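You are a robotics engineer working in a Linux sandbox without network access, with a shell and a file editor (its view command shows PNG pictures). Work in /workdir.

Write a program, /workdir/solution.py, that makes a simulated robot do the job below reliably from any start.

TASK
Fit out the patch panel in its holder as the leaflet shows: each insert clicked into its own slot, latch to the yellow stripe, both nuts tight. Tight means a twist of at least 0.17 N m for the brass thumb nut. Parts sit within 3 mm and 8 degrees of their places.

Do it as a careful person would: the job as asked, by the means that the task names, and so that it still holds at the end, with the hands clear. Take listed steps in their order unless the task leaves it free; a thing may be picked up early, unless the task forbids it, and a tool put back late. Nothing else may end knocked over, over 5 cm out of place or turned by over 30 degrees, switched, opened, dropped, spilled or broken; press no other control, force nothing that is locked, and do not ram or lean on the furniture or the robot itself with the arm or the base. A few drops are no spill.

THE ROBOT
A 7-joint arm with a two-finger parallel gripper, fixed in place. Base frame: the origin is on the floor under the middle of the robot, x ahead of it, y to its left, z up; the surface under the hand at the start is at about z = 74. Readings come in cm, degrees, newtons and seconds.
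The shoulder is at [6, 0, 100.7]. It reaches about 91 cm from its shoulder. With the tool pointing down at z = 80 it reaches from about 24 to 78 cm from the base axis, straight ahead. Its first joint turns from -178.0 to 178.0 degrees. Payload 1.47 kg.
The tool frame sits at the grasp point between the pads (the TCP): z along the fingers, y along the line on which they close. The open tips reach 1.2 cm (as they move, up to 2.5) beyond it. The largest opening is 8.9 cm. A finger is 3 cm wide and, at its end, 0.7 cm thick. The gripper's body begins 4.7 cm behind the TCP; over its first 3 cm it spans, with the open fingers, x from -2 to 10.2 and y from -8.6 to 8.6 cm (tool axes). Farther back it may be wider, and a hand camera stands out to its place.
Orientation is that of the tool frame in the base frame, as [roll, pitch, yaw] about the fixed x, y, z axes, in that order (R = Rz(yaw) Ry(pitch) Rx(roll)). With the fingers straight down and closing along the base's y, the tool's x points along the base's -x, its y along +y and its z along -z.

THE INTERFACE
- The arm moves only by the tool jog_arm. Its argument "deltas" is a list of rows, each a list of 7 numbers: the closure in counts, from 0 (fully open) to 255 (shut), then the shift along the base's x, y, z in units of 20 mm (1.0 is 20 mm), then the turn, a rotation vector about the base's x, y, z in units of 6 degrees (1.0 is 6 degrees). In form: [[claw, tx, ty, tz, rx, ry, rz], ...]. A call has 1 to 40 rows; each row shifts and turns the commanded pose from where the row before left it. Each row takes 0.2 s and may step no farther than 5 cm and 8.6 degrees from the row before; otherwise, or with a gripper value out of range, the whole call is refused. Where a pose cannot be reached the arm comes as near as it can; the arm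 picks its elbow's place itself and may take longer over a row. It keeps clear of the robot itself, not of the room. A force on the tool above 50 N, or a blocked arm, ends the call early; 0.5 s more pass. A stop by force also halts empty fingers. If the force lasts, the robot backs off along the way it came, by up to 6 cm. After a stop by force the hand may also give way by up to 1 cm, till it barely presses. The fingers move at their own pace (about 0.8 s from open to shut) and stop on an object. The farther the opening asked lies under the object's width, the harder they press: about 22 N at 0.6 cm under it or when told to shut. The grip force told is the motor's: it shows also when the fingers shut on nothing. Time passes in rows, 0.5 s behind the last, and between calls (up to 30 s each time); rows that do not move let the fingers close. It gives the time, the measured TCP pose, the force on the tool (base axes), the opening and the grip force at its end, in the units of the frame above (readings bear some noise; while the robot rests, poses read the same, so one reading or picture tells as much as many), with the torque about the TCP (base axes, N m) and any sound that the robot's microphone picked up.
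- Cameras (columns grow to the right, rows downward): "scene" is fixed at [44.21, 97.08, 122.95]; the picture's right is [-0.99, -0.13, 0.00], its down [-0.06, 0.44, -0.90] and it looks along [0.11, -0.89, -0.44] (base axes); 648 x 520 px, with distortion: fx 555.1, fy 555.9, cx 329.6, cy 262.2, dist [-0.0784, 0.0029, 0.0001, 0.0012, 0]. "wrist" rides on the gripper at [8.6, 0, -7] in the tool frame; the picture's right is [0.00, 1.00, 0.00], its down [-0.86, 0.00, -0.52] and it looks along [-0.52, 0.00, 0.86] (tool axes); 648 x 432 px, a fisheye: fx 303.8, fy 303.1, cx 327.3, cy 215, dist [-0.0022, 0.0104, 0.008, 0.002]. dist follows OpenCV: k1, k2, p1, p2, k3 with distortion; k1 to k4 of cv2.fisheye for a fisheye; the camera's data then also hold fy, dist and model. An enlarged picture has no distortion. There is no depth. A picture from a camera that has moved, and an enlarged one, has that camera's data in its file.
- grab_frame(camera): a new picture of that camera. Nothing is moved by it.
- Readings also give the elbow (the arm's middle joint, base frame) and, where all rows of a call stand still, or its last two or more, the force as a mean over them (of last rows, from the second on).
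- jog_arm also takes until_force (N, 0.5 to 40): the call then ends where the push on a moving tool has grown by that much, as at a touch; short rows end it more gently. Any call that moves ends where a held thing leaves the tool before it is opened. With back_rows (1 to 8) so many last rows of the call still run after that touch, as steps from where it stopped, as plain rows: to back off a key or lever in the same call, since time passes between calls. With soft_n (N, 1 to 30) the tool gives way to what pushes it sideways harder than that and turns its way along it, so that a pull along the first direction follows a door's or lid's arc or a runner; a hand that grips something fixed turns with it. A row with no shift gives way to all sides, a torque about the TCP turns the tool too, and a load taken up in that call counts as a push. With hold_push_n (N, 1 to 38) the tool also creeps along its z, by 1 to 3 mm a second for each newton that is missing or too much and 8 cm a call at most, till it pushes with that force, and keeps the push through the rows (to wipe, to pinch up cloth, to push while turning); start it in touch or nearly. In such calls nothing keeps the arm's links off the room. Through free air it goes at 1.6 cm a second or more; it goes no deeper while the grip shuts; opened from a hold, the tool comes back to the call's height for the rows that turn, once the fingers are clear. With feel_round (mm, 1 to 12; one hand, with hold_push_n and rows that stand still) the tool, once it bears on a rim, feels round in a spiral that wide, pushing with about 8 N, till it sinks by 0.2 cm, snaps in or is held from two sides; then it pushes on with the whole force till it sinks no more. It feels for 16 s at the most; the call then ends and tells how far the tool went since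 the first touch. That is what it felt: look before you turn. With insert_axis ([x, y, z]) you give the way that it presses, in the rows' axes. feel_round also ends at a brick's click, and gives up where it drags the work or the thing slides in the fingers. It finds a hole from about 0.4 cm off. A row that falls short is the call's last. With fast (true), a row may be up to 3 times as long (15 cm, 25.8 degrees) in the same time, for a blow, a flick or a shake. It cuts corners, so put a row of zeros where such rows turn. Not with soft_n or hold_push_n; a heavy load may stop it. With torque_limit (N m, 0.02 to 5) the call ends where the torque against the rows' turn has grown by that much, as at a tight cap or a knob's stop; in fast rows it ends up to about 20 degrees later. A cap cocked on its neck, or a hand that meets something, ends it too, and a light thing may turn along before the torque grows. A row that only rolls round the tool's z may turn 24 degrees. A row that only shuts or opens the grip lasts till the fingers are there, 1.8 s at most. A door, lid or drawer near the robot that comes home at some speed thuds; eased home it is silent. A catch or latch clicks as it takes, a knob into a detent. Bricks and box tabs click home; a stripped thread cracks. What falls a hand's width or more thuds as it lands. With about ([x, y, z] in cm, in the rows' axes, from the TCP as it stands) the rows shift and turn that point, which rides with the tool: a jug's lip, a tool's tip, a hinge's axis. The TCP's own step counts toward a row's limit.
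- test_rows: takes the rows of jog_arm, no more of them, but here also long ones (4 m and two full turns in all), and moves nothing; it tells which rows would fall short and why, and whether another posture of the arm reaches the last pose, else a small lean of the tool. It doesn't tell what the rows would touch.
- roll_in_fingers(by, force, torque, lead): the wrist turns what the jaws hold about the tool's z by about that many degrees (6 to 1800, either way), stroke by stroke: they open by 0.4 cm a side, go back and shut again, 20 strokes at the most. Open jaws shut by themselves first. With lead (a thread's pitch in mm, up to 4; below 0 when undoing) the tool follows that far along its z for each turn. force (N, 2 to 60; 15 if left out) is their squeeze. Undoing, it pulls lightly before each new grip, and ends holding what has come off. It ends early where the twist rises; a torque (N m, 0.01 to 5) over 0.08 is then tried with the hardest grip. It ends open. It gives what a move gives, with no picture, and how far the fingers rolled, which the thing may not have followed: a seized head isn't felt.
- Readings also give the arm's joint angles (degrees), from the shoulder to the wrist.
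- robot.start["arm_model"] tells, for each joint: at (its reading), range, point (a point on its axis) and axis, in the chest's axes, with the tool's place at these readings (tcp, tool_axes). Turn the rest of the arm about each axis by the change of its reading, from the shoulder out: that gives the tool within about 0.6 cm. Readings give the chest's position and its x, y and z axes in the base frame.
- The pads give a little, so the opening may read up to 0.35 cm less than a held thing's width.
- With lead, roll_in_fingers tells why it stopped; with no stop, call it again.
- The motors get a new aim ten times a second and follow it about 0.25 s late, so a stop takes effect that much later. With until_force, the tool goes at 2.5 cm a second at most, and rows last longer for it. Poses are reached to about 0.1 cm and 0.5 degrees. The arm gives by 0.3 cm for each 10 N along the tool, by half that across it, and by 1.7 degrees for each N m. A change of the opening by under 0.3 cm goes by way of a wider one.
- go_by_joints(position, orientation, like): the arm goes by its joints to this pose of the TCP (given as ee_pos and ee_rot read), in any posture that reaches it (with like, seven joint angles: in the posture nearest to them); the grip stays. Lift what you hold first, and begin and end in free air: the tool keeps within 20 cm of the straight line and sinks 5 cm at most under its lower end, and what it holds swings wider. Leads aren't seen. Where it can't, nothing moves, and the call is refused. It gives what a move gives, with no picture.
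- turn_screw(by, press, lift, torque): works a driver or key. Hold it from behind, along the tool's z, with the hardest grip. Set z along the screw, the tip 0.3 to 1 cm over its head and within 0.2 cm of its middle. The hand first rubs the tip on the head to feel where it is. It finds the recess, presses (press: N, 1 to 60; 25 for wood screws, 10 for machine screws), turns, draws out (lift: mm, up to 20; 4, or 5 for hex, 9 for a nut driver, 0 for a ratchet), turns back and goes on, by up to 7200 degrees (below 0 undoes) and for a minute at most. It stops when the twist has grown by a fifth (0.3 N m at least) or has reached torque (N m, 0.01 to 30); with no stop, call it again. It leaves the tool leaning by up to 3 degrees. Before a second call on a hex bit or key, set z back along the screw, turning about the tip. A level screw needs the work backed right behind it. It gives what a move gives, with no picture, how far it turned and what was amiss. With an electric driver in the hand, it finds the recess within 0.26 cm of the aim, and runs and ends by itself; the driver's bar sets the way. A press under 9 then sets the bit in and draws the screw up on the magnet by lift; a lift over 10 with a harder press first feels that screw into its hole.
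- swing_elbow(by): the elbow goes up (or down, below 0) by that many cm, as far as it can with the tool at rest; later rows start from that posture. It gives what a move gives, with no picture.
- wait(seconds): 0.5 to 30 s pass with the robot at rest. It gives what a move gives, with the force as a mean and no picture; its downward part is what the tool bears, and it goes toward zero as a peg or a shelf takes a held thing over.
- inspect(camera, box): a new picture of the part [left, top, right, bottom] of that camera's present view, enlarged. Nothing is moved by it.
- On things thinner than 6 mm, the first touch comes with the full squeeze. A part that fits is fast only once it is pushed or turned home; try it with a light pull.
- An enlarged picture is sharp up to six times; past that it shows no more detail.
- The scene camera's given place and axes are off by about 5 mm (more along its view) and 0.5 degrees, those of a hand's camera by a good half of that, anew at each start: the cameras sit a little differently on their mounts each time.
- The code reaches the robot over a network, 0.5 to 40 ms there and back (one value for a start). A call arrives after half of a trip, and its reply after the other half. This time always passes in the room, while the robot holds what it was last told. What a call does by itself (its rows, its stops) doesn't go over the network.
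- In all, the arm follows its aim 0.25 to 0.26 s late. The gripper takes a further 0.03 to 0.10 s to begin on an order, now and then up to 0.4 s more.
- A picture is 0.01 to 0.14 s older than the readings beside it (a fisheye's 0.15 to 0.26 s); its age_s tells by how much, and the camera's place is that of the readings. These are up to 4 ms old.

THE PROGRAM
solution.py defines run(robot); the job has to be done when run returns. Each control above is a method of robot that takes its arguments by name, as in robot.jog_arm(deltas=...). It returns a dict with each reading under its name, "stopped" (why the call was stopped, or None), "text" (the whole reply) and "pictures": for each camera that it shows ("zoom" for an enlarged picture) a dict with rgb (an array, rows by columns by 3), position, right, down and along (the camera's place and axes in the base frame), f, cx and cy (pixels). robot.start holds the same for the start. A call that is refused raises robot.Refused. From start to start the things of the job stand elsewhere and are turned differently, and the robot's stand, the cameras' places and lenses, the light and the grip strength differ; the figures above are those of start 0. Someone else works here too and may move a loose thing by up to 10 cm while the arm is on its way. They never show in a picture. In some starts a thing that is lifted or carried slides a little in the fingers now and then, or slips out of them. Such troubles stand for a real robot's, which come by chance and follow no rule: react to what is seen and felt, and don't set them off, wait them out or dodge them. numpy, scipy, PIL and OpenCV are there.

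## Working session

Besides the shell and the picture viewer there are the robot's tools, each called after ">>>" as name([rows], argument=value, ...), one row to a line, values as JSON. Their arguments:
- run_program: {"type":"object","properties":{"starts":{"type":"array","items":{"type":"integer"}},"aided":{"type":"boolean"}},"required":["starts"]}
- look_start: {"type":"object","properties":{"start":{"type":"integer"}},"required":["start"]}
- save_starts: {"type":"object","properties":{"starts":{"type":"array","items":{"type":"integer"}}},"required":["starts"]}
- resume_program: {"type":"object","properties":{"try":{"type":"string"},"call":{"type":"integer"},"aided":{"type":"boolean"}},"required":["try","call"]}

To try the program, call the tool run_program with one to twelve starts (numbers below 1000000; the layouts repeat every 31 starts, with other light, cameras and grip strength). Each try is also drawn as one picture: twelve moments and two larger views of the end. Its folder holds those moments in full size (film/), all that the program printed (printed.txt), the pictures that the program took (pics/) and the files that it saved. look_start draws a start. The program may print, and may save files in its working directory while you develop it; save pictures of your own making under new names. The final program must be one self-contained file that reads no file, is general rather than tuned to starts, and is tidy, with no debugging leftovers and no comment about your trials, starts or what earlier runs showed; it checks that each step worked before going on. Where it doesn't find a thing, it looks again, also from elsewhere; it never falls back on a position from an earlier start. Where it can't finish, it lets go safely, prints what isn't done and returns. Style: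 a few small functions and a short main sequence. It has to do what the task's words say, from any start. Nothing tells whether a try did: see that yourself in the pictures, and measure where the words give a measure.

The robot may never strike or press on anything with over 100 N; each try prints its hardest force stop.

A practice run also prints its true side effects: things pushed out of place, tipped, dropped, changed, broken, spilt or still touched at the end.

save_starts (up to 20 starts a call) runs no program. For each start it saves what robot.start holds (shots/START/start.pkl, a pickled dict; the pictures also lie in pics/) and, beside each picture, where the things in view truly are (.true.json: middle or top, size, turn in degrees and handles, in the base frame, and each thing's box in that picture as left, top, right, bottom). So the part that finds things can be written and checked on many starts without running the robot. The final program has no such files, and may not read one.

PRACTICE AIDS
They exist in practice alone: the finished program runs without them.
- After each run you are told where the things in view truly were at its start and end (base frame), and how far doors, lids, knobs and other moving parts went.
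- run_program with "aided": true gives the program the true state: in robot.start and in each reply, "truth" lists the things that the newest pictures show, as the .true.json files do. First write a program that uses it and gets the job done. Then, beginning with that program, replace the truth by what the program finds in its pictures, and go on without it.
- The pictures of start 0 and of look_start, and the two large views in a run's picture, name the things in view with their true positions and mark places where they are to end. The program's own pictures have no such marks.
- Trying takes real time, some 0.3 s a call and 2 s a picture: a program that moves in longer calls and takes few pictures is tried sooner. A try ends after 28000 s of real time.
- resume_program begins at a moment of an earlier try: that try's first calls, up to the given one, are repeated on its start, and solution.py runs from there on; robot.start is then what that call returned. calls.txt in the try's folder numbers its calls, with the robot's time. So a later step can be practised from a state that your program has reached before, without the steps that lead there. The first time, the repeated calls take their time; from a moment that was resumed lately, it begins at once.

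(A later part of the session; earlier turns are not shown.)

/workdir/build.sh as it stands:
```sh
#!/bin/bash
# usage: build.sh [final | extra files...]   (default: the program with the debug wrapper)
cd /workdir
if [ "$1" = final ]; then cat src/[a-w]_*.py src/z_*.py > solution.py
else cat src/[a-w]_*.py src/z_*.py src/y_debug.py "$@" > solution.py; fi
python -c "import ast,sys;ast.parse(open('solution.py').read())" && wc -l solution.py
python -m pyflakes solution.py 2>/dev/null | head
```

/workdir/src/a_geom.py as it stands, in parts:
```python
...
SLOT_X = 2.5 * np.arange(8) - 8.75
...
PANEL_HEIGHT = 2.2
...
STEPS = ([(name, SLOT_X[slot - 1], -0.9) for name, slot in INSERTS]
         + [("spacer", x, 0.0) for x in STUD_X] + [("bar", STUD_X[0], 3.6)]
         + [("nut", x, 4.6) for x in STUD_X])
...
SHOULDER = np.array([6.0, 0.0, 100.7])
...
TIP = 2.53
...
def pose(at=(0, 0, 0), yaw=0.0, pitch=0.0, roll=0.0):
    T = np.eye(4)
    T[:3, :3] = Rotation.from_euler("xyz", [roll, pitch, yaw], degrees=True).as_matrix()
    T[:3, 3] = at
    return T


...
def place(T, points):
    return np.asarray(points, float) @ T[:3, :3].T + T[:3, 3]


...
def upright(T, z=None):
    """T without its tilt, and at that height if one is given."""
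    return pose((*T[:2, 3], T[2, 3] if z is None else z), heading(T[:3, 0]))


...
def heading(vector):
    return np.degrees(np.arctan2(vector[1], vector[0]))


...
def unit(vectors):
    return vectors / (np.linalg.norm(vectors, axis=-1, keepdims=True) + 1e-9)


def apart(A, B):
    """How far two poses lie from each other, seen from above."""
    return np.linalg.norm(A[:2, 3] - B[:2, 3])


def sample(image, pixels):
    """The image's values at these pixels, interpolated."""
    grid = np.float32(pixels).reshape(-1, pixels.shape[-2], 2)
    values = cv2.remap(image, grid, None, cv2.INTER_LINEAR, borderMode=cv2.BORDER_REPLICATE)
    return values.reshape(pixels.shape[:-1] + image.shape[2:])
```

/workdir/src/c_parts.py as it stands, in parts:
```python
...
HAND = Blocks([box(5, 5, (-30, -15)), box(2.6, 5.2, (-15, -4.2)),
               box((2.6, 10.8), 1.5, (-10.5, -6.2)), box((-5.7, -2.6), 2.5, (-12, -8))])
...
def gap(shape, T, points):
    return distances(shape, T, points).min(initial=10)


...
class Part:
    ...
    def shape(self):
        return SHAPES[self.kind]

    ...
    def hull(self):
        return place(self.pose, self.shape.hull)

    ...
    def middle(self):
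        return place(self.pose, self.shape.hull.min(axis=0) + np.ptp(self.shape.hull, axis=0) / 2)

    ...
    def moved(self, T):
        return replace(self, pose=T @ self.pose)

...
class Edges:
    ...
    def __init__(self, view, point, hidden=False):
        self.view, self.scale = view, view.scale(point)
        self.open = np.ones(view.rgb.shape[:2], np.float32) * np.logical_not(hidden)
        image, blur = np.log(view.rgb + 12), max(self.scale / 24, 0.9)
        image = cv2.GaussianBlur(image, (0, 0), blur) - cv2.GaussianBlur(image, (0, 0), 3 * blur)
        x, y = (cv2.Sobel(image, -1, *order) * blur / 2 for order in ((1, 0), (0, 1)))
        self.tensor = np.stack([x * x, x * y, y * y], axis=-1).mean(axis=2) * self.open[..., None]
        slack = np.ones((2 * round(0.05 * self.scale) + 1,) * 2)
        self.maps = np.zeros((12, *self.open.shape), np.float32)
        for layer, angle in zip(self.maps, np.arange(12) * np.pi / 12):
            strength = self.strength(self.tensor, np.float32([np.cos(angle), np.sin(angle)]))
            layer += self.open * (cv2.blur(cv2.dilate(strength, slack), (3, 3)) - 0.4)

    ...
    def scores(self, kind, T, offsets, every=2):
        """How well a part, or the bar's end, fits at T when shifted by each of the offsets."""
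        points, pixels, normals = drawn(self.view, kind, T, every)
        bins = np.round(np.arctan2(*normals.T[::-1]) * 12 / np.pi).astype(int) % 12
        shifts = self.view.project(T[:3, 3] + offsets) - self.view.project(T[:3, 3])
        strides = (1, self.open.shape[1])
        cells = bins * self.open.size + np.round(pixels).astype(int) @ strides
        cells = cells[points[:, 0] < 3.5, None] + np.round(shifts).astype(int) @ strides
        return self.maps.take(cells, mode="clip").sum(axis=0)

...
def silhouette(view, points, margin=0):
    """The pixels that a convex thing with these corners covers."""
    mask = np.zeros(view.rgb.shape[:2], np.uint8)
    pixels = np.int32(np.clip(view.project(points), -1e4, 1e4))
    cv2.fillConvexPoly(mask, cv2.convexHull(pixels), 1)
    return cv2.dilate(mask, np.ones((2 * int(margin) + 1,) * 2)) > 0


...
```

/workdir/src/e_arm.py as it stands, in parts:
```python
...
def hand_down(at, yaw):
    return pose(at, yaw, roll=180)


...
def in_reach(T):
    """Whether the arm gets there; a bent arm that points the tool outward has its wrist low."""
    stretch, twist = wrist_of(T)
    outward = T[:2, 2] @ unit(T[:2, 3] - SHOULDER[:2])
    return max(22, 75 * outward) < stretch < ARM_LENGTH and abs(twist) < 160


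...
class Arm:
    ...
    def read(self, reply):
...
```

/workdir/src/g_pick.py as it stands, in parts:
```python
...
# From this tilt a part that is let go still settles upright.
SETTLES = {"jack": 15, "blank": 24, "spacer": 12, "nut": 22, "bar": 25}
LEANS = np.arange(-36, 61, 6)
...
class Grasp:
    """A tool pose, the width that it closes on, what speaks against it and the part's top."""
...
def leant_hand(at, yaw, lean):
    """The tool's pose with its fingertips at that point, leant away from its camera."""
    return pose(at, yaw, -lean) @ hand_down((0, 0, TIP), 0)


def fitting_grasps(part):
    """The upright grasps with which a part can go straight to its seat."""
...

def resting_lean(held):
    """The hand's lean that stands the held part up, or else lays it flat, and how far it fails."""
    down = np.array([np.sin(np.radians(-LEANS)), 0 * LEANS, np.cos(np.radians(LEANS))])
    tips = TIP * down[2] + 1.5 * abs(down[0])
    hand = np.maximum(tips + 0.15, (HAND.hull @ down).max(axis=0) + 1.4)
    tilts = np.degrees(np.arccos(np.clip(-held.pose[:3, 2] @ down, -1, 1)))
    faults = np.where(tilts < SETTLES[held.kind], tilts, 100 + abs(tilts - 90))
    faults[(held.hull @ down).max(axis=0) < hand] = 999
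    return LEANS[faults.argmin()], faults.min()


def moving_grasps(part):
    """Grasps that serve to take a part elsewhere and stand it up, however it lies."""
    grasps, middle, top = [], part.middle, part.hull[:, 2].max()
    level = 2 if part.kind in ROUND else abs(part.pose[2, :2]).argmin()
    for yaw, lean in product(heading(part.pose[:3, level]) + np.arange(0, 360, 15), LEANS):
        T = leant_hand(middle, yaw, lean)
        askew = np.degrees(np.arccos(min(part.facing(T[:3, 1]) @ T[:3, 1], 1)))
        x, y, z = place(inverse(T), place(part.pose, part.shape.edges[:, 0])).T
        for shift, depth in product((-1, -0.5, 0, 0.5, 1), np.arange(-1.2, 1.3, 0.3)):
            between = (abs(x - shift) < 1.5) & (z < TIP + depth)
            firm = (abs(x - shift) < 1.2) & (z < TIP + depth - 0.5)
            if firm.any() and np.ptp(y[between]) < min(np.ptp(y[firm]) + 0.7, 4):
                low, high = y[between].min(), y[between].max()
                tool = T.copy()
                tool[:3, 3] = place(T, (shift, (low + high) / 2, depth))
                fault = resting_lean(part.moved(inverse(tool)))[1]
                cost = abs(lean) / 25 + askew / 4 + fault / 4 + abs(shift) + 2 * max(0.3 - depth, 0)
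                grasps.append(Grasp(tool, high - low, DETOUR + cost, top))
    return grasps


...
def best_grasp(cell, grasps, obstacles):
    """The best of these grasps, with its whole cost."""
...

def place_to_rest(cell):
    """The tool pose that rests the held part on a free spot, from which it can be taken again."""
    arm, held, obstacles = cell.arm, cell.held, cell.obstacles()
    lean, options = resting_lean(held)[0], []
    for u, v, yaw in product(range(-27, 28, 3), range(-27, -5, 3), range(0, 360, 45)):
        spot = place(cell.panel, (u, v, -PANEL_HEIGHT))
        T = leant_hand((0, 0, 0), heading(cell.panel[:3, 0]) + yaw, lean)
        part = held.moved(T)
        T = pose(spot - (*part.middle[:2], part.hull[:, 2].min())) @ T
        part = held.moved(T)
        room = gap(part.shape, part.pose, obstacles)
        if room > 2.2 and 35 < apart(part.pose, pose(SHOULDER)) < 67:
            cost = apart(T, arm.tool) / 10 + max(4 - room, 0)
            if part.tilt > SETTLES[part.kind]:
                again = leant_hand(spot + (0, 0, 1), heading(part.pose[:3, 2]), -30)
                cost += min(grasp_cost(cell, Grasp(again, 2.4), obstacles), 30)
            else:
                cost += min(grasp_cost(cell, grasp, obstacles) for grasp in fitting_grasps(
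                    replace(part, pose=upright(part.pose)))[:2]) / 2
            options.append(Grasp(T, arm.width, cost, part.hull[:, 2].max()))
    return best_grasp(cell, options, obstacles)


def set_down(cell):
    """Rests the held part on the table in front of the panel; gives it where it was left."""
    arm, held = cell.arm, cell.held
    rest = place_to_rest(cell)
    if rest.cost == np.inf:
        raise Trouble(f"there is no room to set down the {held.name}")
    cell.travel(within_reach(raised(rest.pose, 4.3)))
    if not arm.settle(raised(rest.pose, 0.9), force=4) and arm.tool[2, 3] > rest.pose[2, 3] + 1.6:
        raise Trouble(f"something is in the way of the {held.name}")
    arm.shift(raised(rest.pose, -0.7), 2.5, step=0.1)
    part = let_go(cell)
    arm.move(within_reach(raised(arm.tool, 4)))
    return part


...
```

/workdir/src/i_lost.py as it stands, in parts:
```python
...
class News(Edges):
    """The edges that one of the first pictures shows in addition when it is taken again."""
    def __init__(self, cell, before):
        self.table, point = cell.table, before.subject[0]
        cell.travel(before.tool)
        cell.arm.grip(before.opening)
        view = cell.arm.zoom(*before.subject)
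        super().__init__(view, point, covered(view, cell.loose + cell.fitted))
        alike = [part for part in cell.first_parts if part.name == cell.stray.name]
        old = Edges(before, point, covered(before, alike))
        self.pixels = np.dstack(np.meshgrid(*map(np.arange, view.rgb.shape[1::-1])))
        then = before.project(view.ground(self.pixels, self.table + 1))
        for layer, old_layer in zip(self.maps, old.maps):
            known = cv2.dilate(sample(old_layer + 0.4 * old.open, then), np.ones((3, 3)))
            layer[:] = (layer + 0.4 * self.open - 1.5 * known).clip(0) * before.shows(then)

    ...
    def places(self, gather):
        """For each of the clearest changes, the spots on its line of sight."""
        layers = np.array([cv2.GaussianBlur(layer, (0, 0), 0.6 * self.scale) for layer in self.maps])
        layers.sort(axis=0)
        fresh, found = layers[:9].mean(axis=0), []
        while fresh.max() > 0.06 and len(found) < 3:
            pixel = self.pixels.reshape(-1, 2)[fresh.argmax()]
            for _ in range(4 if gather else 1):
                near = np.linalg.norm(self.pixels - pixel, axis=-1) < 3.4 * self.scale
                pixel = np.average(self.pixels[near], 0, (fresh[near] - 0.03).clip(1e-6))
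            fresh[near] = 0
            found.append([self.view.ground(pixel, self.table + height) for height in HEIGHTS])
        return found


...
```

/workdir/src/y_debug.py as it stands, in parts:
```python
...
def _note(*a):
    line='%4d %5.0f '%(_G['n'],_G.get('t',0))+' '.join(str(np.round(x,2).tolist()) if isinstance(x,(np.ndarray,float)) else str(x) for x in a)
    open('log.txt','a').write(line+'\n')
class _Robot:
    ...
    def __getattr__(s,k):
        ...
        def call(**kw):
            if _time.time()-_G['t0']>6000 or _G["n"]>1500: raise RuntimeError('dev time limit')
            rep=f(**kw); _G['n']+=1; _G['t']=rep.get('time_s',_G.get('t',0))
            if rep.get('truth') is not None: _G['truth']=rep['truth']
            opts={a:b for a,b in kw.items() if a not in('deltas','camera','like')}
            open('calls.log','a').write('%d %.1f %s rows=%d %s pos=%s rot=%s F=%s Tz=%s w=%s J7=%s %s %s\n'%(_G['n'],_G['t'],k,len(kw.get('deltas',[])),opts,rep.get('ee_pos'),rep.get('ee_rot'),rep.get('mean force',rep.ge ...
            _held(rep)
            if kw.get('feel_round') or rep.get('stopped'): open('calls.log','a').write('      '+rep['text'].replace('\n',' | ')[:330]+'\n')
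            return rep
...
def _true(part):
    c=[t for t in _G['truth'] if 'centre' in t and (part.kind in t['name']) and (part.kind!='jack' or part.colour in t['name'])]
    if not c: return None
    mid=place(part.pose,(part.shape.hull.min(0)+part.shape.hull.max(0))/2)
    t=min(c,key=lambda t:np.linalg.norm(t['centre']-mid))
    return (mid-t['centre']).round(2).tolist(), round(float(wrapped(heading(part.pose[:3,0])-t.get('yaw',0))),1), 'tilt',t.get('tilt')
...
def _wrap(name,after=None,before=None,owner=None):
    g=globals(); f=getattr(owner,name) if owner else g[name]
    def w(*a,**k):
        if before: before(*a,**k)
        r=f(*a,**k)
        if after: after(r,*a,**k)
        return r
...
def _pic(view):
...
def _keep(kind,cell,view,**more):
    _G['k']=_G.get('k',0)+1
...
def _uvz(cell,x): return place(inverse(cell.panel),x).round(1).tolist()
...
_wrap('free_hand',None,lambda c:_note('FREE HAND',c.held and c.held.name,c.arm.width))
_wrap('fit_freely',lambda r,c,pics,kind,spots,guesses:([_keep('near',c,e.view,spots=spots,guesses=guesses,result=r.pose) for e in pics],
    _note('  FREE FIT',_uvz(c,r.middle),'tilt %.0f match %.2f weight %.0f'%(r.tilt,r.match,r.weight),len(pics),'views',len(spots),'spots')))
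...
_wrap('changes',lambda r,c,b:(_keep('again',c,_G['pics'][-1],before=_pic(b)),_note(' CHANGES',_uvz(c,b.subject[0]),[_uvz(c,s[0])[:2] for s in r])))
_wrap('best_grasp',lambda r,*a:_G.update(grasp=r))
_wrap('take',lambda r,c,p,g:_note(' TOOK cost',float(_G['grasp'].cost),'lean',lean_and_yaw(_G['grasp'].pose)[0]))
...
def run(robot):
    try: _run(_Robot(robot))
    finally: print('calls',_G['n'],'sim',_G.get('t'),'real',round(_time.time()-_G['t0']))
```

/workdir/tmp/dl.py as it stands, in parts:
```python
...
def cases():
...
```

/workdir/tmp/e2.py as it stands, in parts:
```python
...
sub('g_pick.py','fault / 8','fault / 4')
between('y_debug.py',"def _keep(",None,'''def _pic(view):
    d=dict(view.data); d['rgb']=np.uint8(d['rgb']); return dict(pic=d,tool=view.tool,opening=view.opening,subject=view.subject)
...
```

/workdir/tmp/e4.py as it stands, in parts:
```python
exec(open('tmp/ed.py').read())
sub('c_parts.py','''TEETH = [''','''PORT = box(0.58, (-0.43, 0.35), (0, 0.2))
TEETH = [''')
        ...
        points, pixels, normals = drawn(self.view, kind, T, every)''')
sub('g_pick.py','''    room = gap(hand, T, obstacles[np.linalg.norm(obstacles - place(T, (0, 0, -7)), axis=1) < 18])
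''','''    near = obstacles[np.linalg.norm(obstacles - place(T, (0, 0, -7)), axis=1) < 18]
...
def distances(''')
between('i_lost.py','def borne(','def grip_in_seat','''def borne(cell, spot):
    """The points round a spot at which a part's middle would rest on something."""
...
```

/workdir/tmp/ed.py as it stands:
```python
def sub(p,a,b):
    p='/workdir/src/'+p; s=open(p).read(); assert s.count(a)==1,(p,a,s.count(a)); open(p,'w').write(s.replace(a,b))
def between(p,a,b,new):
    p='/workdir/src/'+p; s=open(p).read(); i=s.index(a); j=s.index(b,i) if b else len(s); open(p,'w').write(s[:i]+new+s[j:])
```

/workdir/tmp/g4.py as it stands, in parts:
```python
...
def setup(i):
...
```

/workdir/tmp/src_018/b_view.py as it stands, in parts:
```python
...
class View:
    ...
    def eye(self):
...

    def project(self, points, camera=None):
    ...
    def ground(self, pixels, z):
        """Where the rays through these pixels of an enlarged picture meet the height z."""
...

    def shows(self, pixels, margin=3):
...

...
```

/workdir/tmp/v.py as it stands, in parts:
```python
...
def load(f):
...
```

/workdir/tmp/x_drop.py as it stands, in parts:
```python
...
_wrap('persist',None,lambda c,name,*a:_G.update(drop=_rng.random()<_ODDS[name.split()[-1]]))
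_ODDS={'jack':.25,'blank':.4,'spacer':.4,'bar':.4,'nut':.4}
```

View /workdir/tmp/o.png

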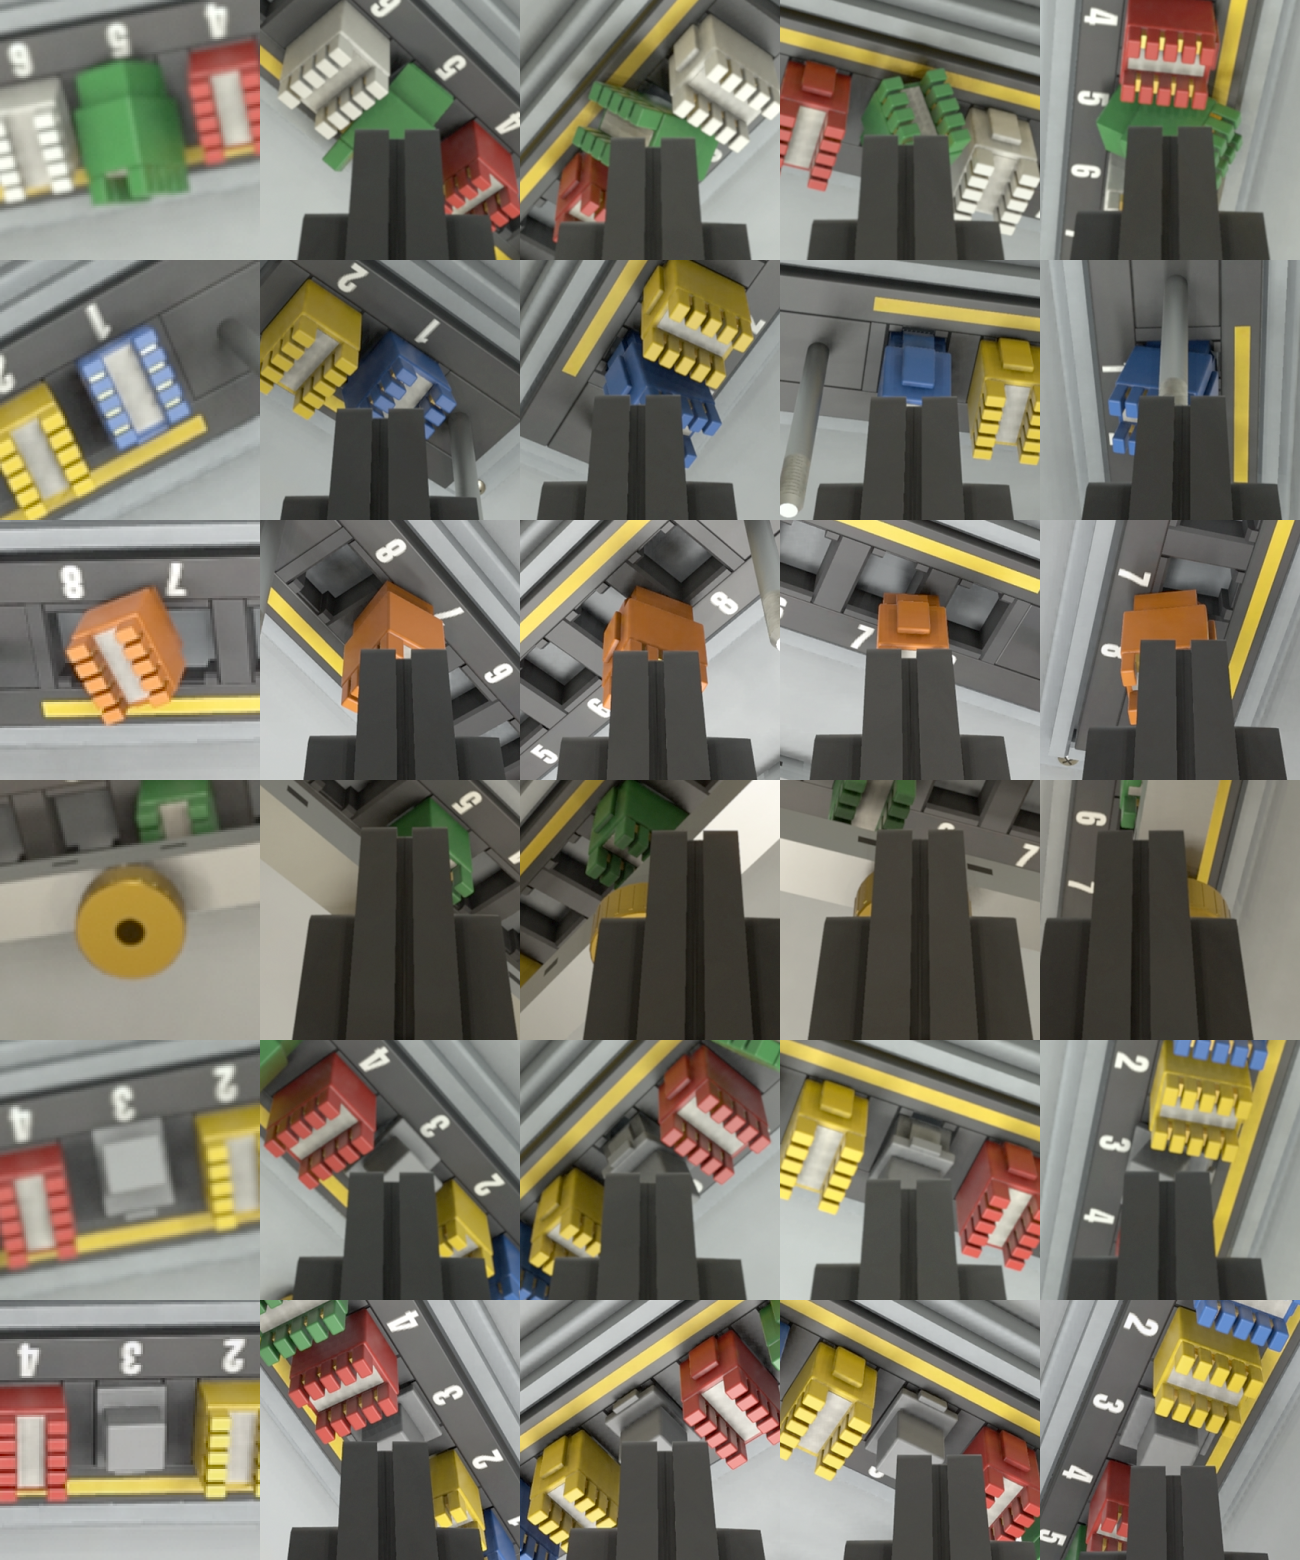

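```bash
cd /workdir && cat > tmp/e5.py <<'EOF'
exec(open('tmp/ed.py').read())
sub('c_parts.py','''        image = cv2.GaussianBlur(image, (0, 0), blur) - cv2.GaussianBlur(image, (0, 0), 3 * blur)
''','''        image = cv2.GaussianBlur(image, (0, 0), blur) - cv2.GaussianBlur(image, (0, 0), 3 * blur)
        self.detail = image.mean(axis=-1) * self.open
''')
sub('c_parts.py','''        self.maps = np.zeros((12, *self.open.shape), np.float32)''','''        self.maps = np.zeros((12, *self.open.shape), np.int8)''')
sub('c_parts.py','''            layer += self.open * (cv2.blur(cv2.dilate(strength, slack), (3, 3)) - 0.4)''','''            layer[:] = self.open * (100 * cv2.blur(cv2.dilate(strength, slack), (3, 3)) - 40)''')
sub('c_parts.py','''mode="clip").sum(axis=0)''','''mode="clip").sum(axis=0) / 100''')
between('i_lost.py','''        self.pixels = np.dstack''','''        while fresh.max()''','''        self.pixels = np.float32(np.dstack(np.meshgrid(*map(np.arange, view.rgb.shape[1::-1]))))
        then = np.float32([before.project(view.ground(row, self.table + 1)) for row in self.pixels])
        self.old_detail, shown, layers = sample(old.detail, then), before.shows(then), []
        for layer, old_layer in zip(self.maps, old.maps):
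            known = cv2.dilate(sample(old_layer + 40 * old.open, then), np.ones((3, 3)))
            fresh = (layer + 40 * self.open - 1.5 * known).clip(0) * shown / 100
            layers.append(np.float16(cv2.GaussianBlur(fresh, (0, 0), 0.6 * self.scale)))
        self.fresh = np.sort(layers, axis=0)[:9].mean(axis=0, dtype=np.float32)

    def likeness(self, part):
        inside = silhouette(self.view, part.hull) & (self.open > 0)
        if inside.sum() < 100:
            return 1
        return max(unit(self.detail[inside]) @ unit(np.roll(self.old_detail, shift, (0, 1))[inside])
                   for shift in product(range(-4, 5), repeat=2))

    def confirm(self, part):
        return self.likeness(part) < 0.8

    def places(self, gather):
        """For each of the clearest changes, the spots on its line of sight."""
        fresh, found = self.fresh.copy(), []
''')
EOF
python tmp/e5.py
cat > tmp/g10.py <<'EOF'
exec(open('/workdir/tmp/g4.py').read().split("if __name__")[0])
import resource
res={**pickle.load(open('tmp/free0.pkl','rb')),**pickle.load(open('tmp/free1.pkl','rb'))}; T=[];F=[]
for i in range(len(C)):
    d,c,before=setup(i); N=News(c,before); kind=c.stray.kind; at=np.array(d['t']['centre'])
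    p=Part(kind,res[i]) if res[i] is not None else Part(kind,pose(at)@pose(-Part(kind,np.eye(4)).middle))
    T.append((round(float(N.likeness(p)),2),i))
    for x in SLOT_X:
        s=place(c.panel,(x,0,0))
        if min(np.linalg.norm(p-s) for p in [at]+[q.middle for q in c.fitted])>2.4 and N.view.shows(N.view.project(s),30):
            F.append((round(float(min(N.likeness(Part('blank',c.panel@pose((x,0,z),0,0,r))) for z,r in ((-.9,0),(-.6,0),(1.1,180)))),2),i,float(x)))
print(sorted(T)[::-1][:14]); print(len(F),sorted(F)[:16],np.median([f[0] for f in F])); print(resource.getrusage(0).ru_maxrss//1024)
EOF
OMP_NUM_THREADS=1 timeout 570 python tmp/g10.py
```

```text
[(1.0, 52), (1.0, 25), (1.0, 16), (0.46, 21), (0.42, 73), (0.39, 72), (0.39, 4), (0.37, 45), (0.29, 34), (0.24, 71), (0.24, 29), (0.23, 44), (0.23, 39), (0.22, 69)]
117 [(0.6, 54, -6.25), (0.65, 36, 6.25), (0.66, 69, 6.25), (0.72, 36, 1.25), (0.74, 37, 6.25), (0.75, 36, -1.25), (0.76, 53, 8.75), (0.76, 63, -3.75), (0.77, 63, -1.25), (0.78, 50, 8.75), (0.8, 53, 6.25), (0.82, 36, -3.75), (0.83, 63, 3.75), (0.83, 63, 6.25), (0.86, 47, 6.25), (0.88, 46, -1.25)] 0.96
215
```

```bash
cd /workdir && cat > tmp/e6.py <<'EOF'
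exec(open('tmp/ed.py').read())
between('i_lost.py','    def likeness(','    def places(','''    def confirm(self, part):
        """Whether the picture has changed where that part would be."""
        inside = silhouette(self.view, part.hull) & (self.open > 0)
        likeness = max(unit(self.detail[inside]) @ unit(np.roll(self.before, shift, (0, 1))[inside])
                       for shift in product(range(-4, 5), repeat=2))
        return inside.sum() > 100 and likeness < 0.52

''')
sub('i_lost.py','self.old_detail, shown','self.before, shown')
between('g_pick.py','def resting_lean','def moving_grasps','''def resting_turn(held):
    """The hand's turn that stands the held part up, or else lays it flat, and how far it fails."""
    if held.kind == "bar" and abs(held.pose[1, 2]) > 0.7:
        return pose(roll=-50 * held.pose[1, 2]) @ hand_down((0, 0, 0), 0), 100 * abs(held.pose[2, 0])
    down = np.array([np.sin(np.radians(-LEANS)), 0 * LEANS, np.cos(np.radians(LEANS))])
    tips = TIP * down[2] + 1.5 * abs(down[0])
    hand = np.maximum(tips + 0.15, (HAND.hull @ down).max(axis=0) + 1.4)
    tilts = np.degrees(np.arccos(np.clip(-held.pose[:3, 2] @ down, -1, 1)))
    faults = np.where(tilts < SETTLES[held.kind], tilts, 100 + abs(tilts - 90))
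    faults[(held.hull @ down).max(axis=0) < hand] = 999
    return leant_hand((0, 0, 0), 0, LEANS[faults.argmin()]), faults.min()


''')
sub('g_pick.py','fault = resting_lean(','fault = resting_turn(')
sub('g_pick.py','"bar": 25}','"bar": 45}')
between('g_pick.py','def place_to_rest','def set_down','''def regrasp_cost(cell, part, obstacles):
    """How hard it would be to take up a part that is left like this."""
    if part.tilt > SETTLES[part.kind]:
        at = (*part.middle[:2], cell.table + 1)
        grasps = [Grasp(leant_hand(at, heading(part.pose[:3, 2]), -30), 2.4)]
    else:
        grasps = fitting_grasps(replace(part, pose=upright(part.pose, cell.table)))[:2]
    return min(best_grasp(cell, grasps, obstacles).cost, 30)


def place_to_rest(cell):
    """The tool pose that rests the held part on a free spot, from which it can be taken again."""
    arm, held, obstacles = cell.arm, cell.held, cell.obstacles()
    turn, options = resting_turn(held)[0], []
    height = 1.3 * abs(turn[2, 1])  # a hand that leans sideways needs room for its lower finger
    for u, v, yaw in product(range(-27, 28, 3), range(-27, -5, 3), range(0, 360, 45)):
        spot = place(cell.panel, (u, v, height - PANEL_HEIGHT))
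        T = pose(yaw=heading(cell.panel[:3, 0]) + yaw) @ turn
        part = held.moved(T)
        T = pose(spot - (*part.middle[:2], part.hull[:, 2].min())) @ T
        if 35 < apart(pose(spot), pose(SHOULDER)) < 67 and in_reach(T):
            options.append((apart(T, arm.tool) / 10, T, held.moved(T)))
    best = Grasp(np.eye(4), 0, np.inf)
    for way, T, part in sorted(options, key=lambda option: option[0]):
        if way < best.cost and (room := gap(part.shape, part.pose, obstacles)) > 2.2:
            cost = way + max(4 - room, 0) + regrasp_cost(cell, part, obstacles)
            rest = Grasp(T, arm.width, cost, part.hull[:, 2].max())
            best = min(best, best_grasp(cell, [rest], obstacles), key=lambda rest: rest.cost)
    return best


''')
sub('y_debug.py',"'real',round(_time.time()-_G['t0']))","'real',round(_time.time()-_G['t0']),'cpu',round(_time.process_time()),'MB',__import__('resource').getrusage(0).ru_maxrss//1024)")
between('y_debug.py',"_wrap('fit_freely'","_wrap('best_grasp'","""_wrap('fit_freely',lambda r,pics,kind,points,guesses:([_keep('near',_G['cell'],e.view,points=points,guesses=guesses,result=r and r[0].pose) for e in pics],
    [_note('  FREE FIT',_uvz(_G['cell'],p.middle),'tilt %.0f m %.2f w %.0f'%(p.tilt,p.match,p.weight),len(pics),'views') for p in r[:1]]))
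_wrap('examine',lambda r,c,spots,*a:_note(' EX',_uvz(c,spots[0])[:2],r and r.name,r and _true(r)))
_wrap('__init__',lambda r,n,c,b:(_keep('again',c,n.view,before=_pic(b)),_note(' NEWS',_uvz(c,b.subject[0])[:2],[_uvz(c,s[0])[:2] for s in n.places(c.stray.kind!='bar')])),owner=News)
""")
EOF
python tmp/e6.py; OMP_NUM_THREADS=1 timeout 550 python tmp/g1.py | cut -c1-260
```

```text
jack 90 0: | n12581 c13.3 w2.3 lean 18->60 rest 1.2 tilt 12 (8,0,4 s)
jack 0 90: | n12660 c10.3 w1.7 lean 30->60 rest 1.0 tilt 0 (8,0,3 s)
jack 0 -95: | n13623 c11.3 w1.7 lean 36->60 rest 1.0 tilt 1 (9,0,3 s)
jack 180 0: | n16318 c35.2 w2.7 lean 36->54 rest 0.6 tilt 90 (9,0,2 s) | n9802 c20.8 w2.7 lean 30->60 rest 0.8 tilt 0 (6,0,2 s)
blank 100 0: | n11688 c15.8 w2.3 lean 18->60 rest 1.3 tilt 22 (6,0,2 s)
blank 0 110: | n11718 c14.6 w1.7 lean 36->60 rest 1.0 tilt 14 (5,0,2 s)
blank 180 0: | n14120 c35.3 w1.7 lean 30->60 rest 0.6 tilt 90 (7,0,1 s) | n12310 c10.5 w1.7 lean 30->60 rest 0.9 tilt 0 (6,0,2 s)
spacer 90 0: | n8740 c13.8 w1.4 lean 18->60 rest 1.3 tilt 12 (4,0,2 s)
nut 180 0: | n9240 c39.2 w2.4 lean 60->24 rest 1.2 tilt 96 (4,0,2 s) | n12290 c12.4 w2.4 lean 30->60 rest 1.3 tilt 0 (6,0,2 s)
nut 40 0: | n10666 c9.8 w2.4 lean 0->42 rest 1.1 tilt 2 (6,0,2 s)
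nut 90 0: | n12293 c13.3 w2.4 lean 18->60 rest 1.3 tilt 12 (6,0,2 s)
bar 0 90: | n5152 c8.0 w1.0 lean 0->50 rest 2.5 tilt 40 (2,0,1 s)
```

```bash
cd /workdir && python - <<'EOF'
s=open('tmp/x_drop.py').read()
s=s.replace("_ODDS={'jack':.25,'blank':.4,'spacer':.4,'bar':.4,'nut':.4}","_ODDS={'jack':.3,'blank':.7,'spacer':.5,'bar':.9,'nut':1}\nSTEPS=STEPS[:2]+STEPS[6:]")
open('tmp/x_drop2.py','w').write(s)
EOF
sed -i 's/>6000 or/>7000 or/' src/y_debug.py; ./build.sh tmp/x_drop2.py; rm -rf tmp/src_022; cp -r src tmp/src_022
```

```text
1701 solution.py
```

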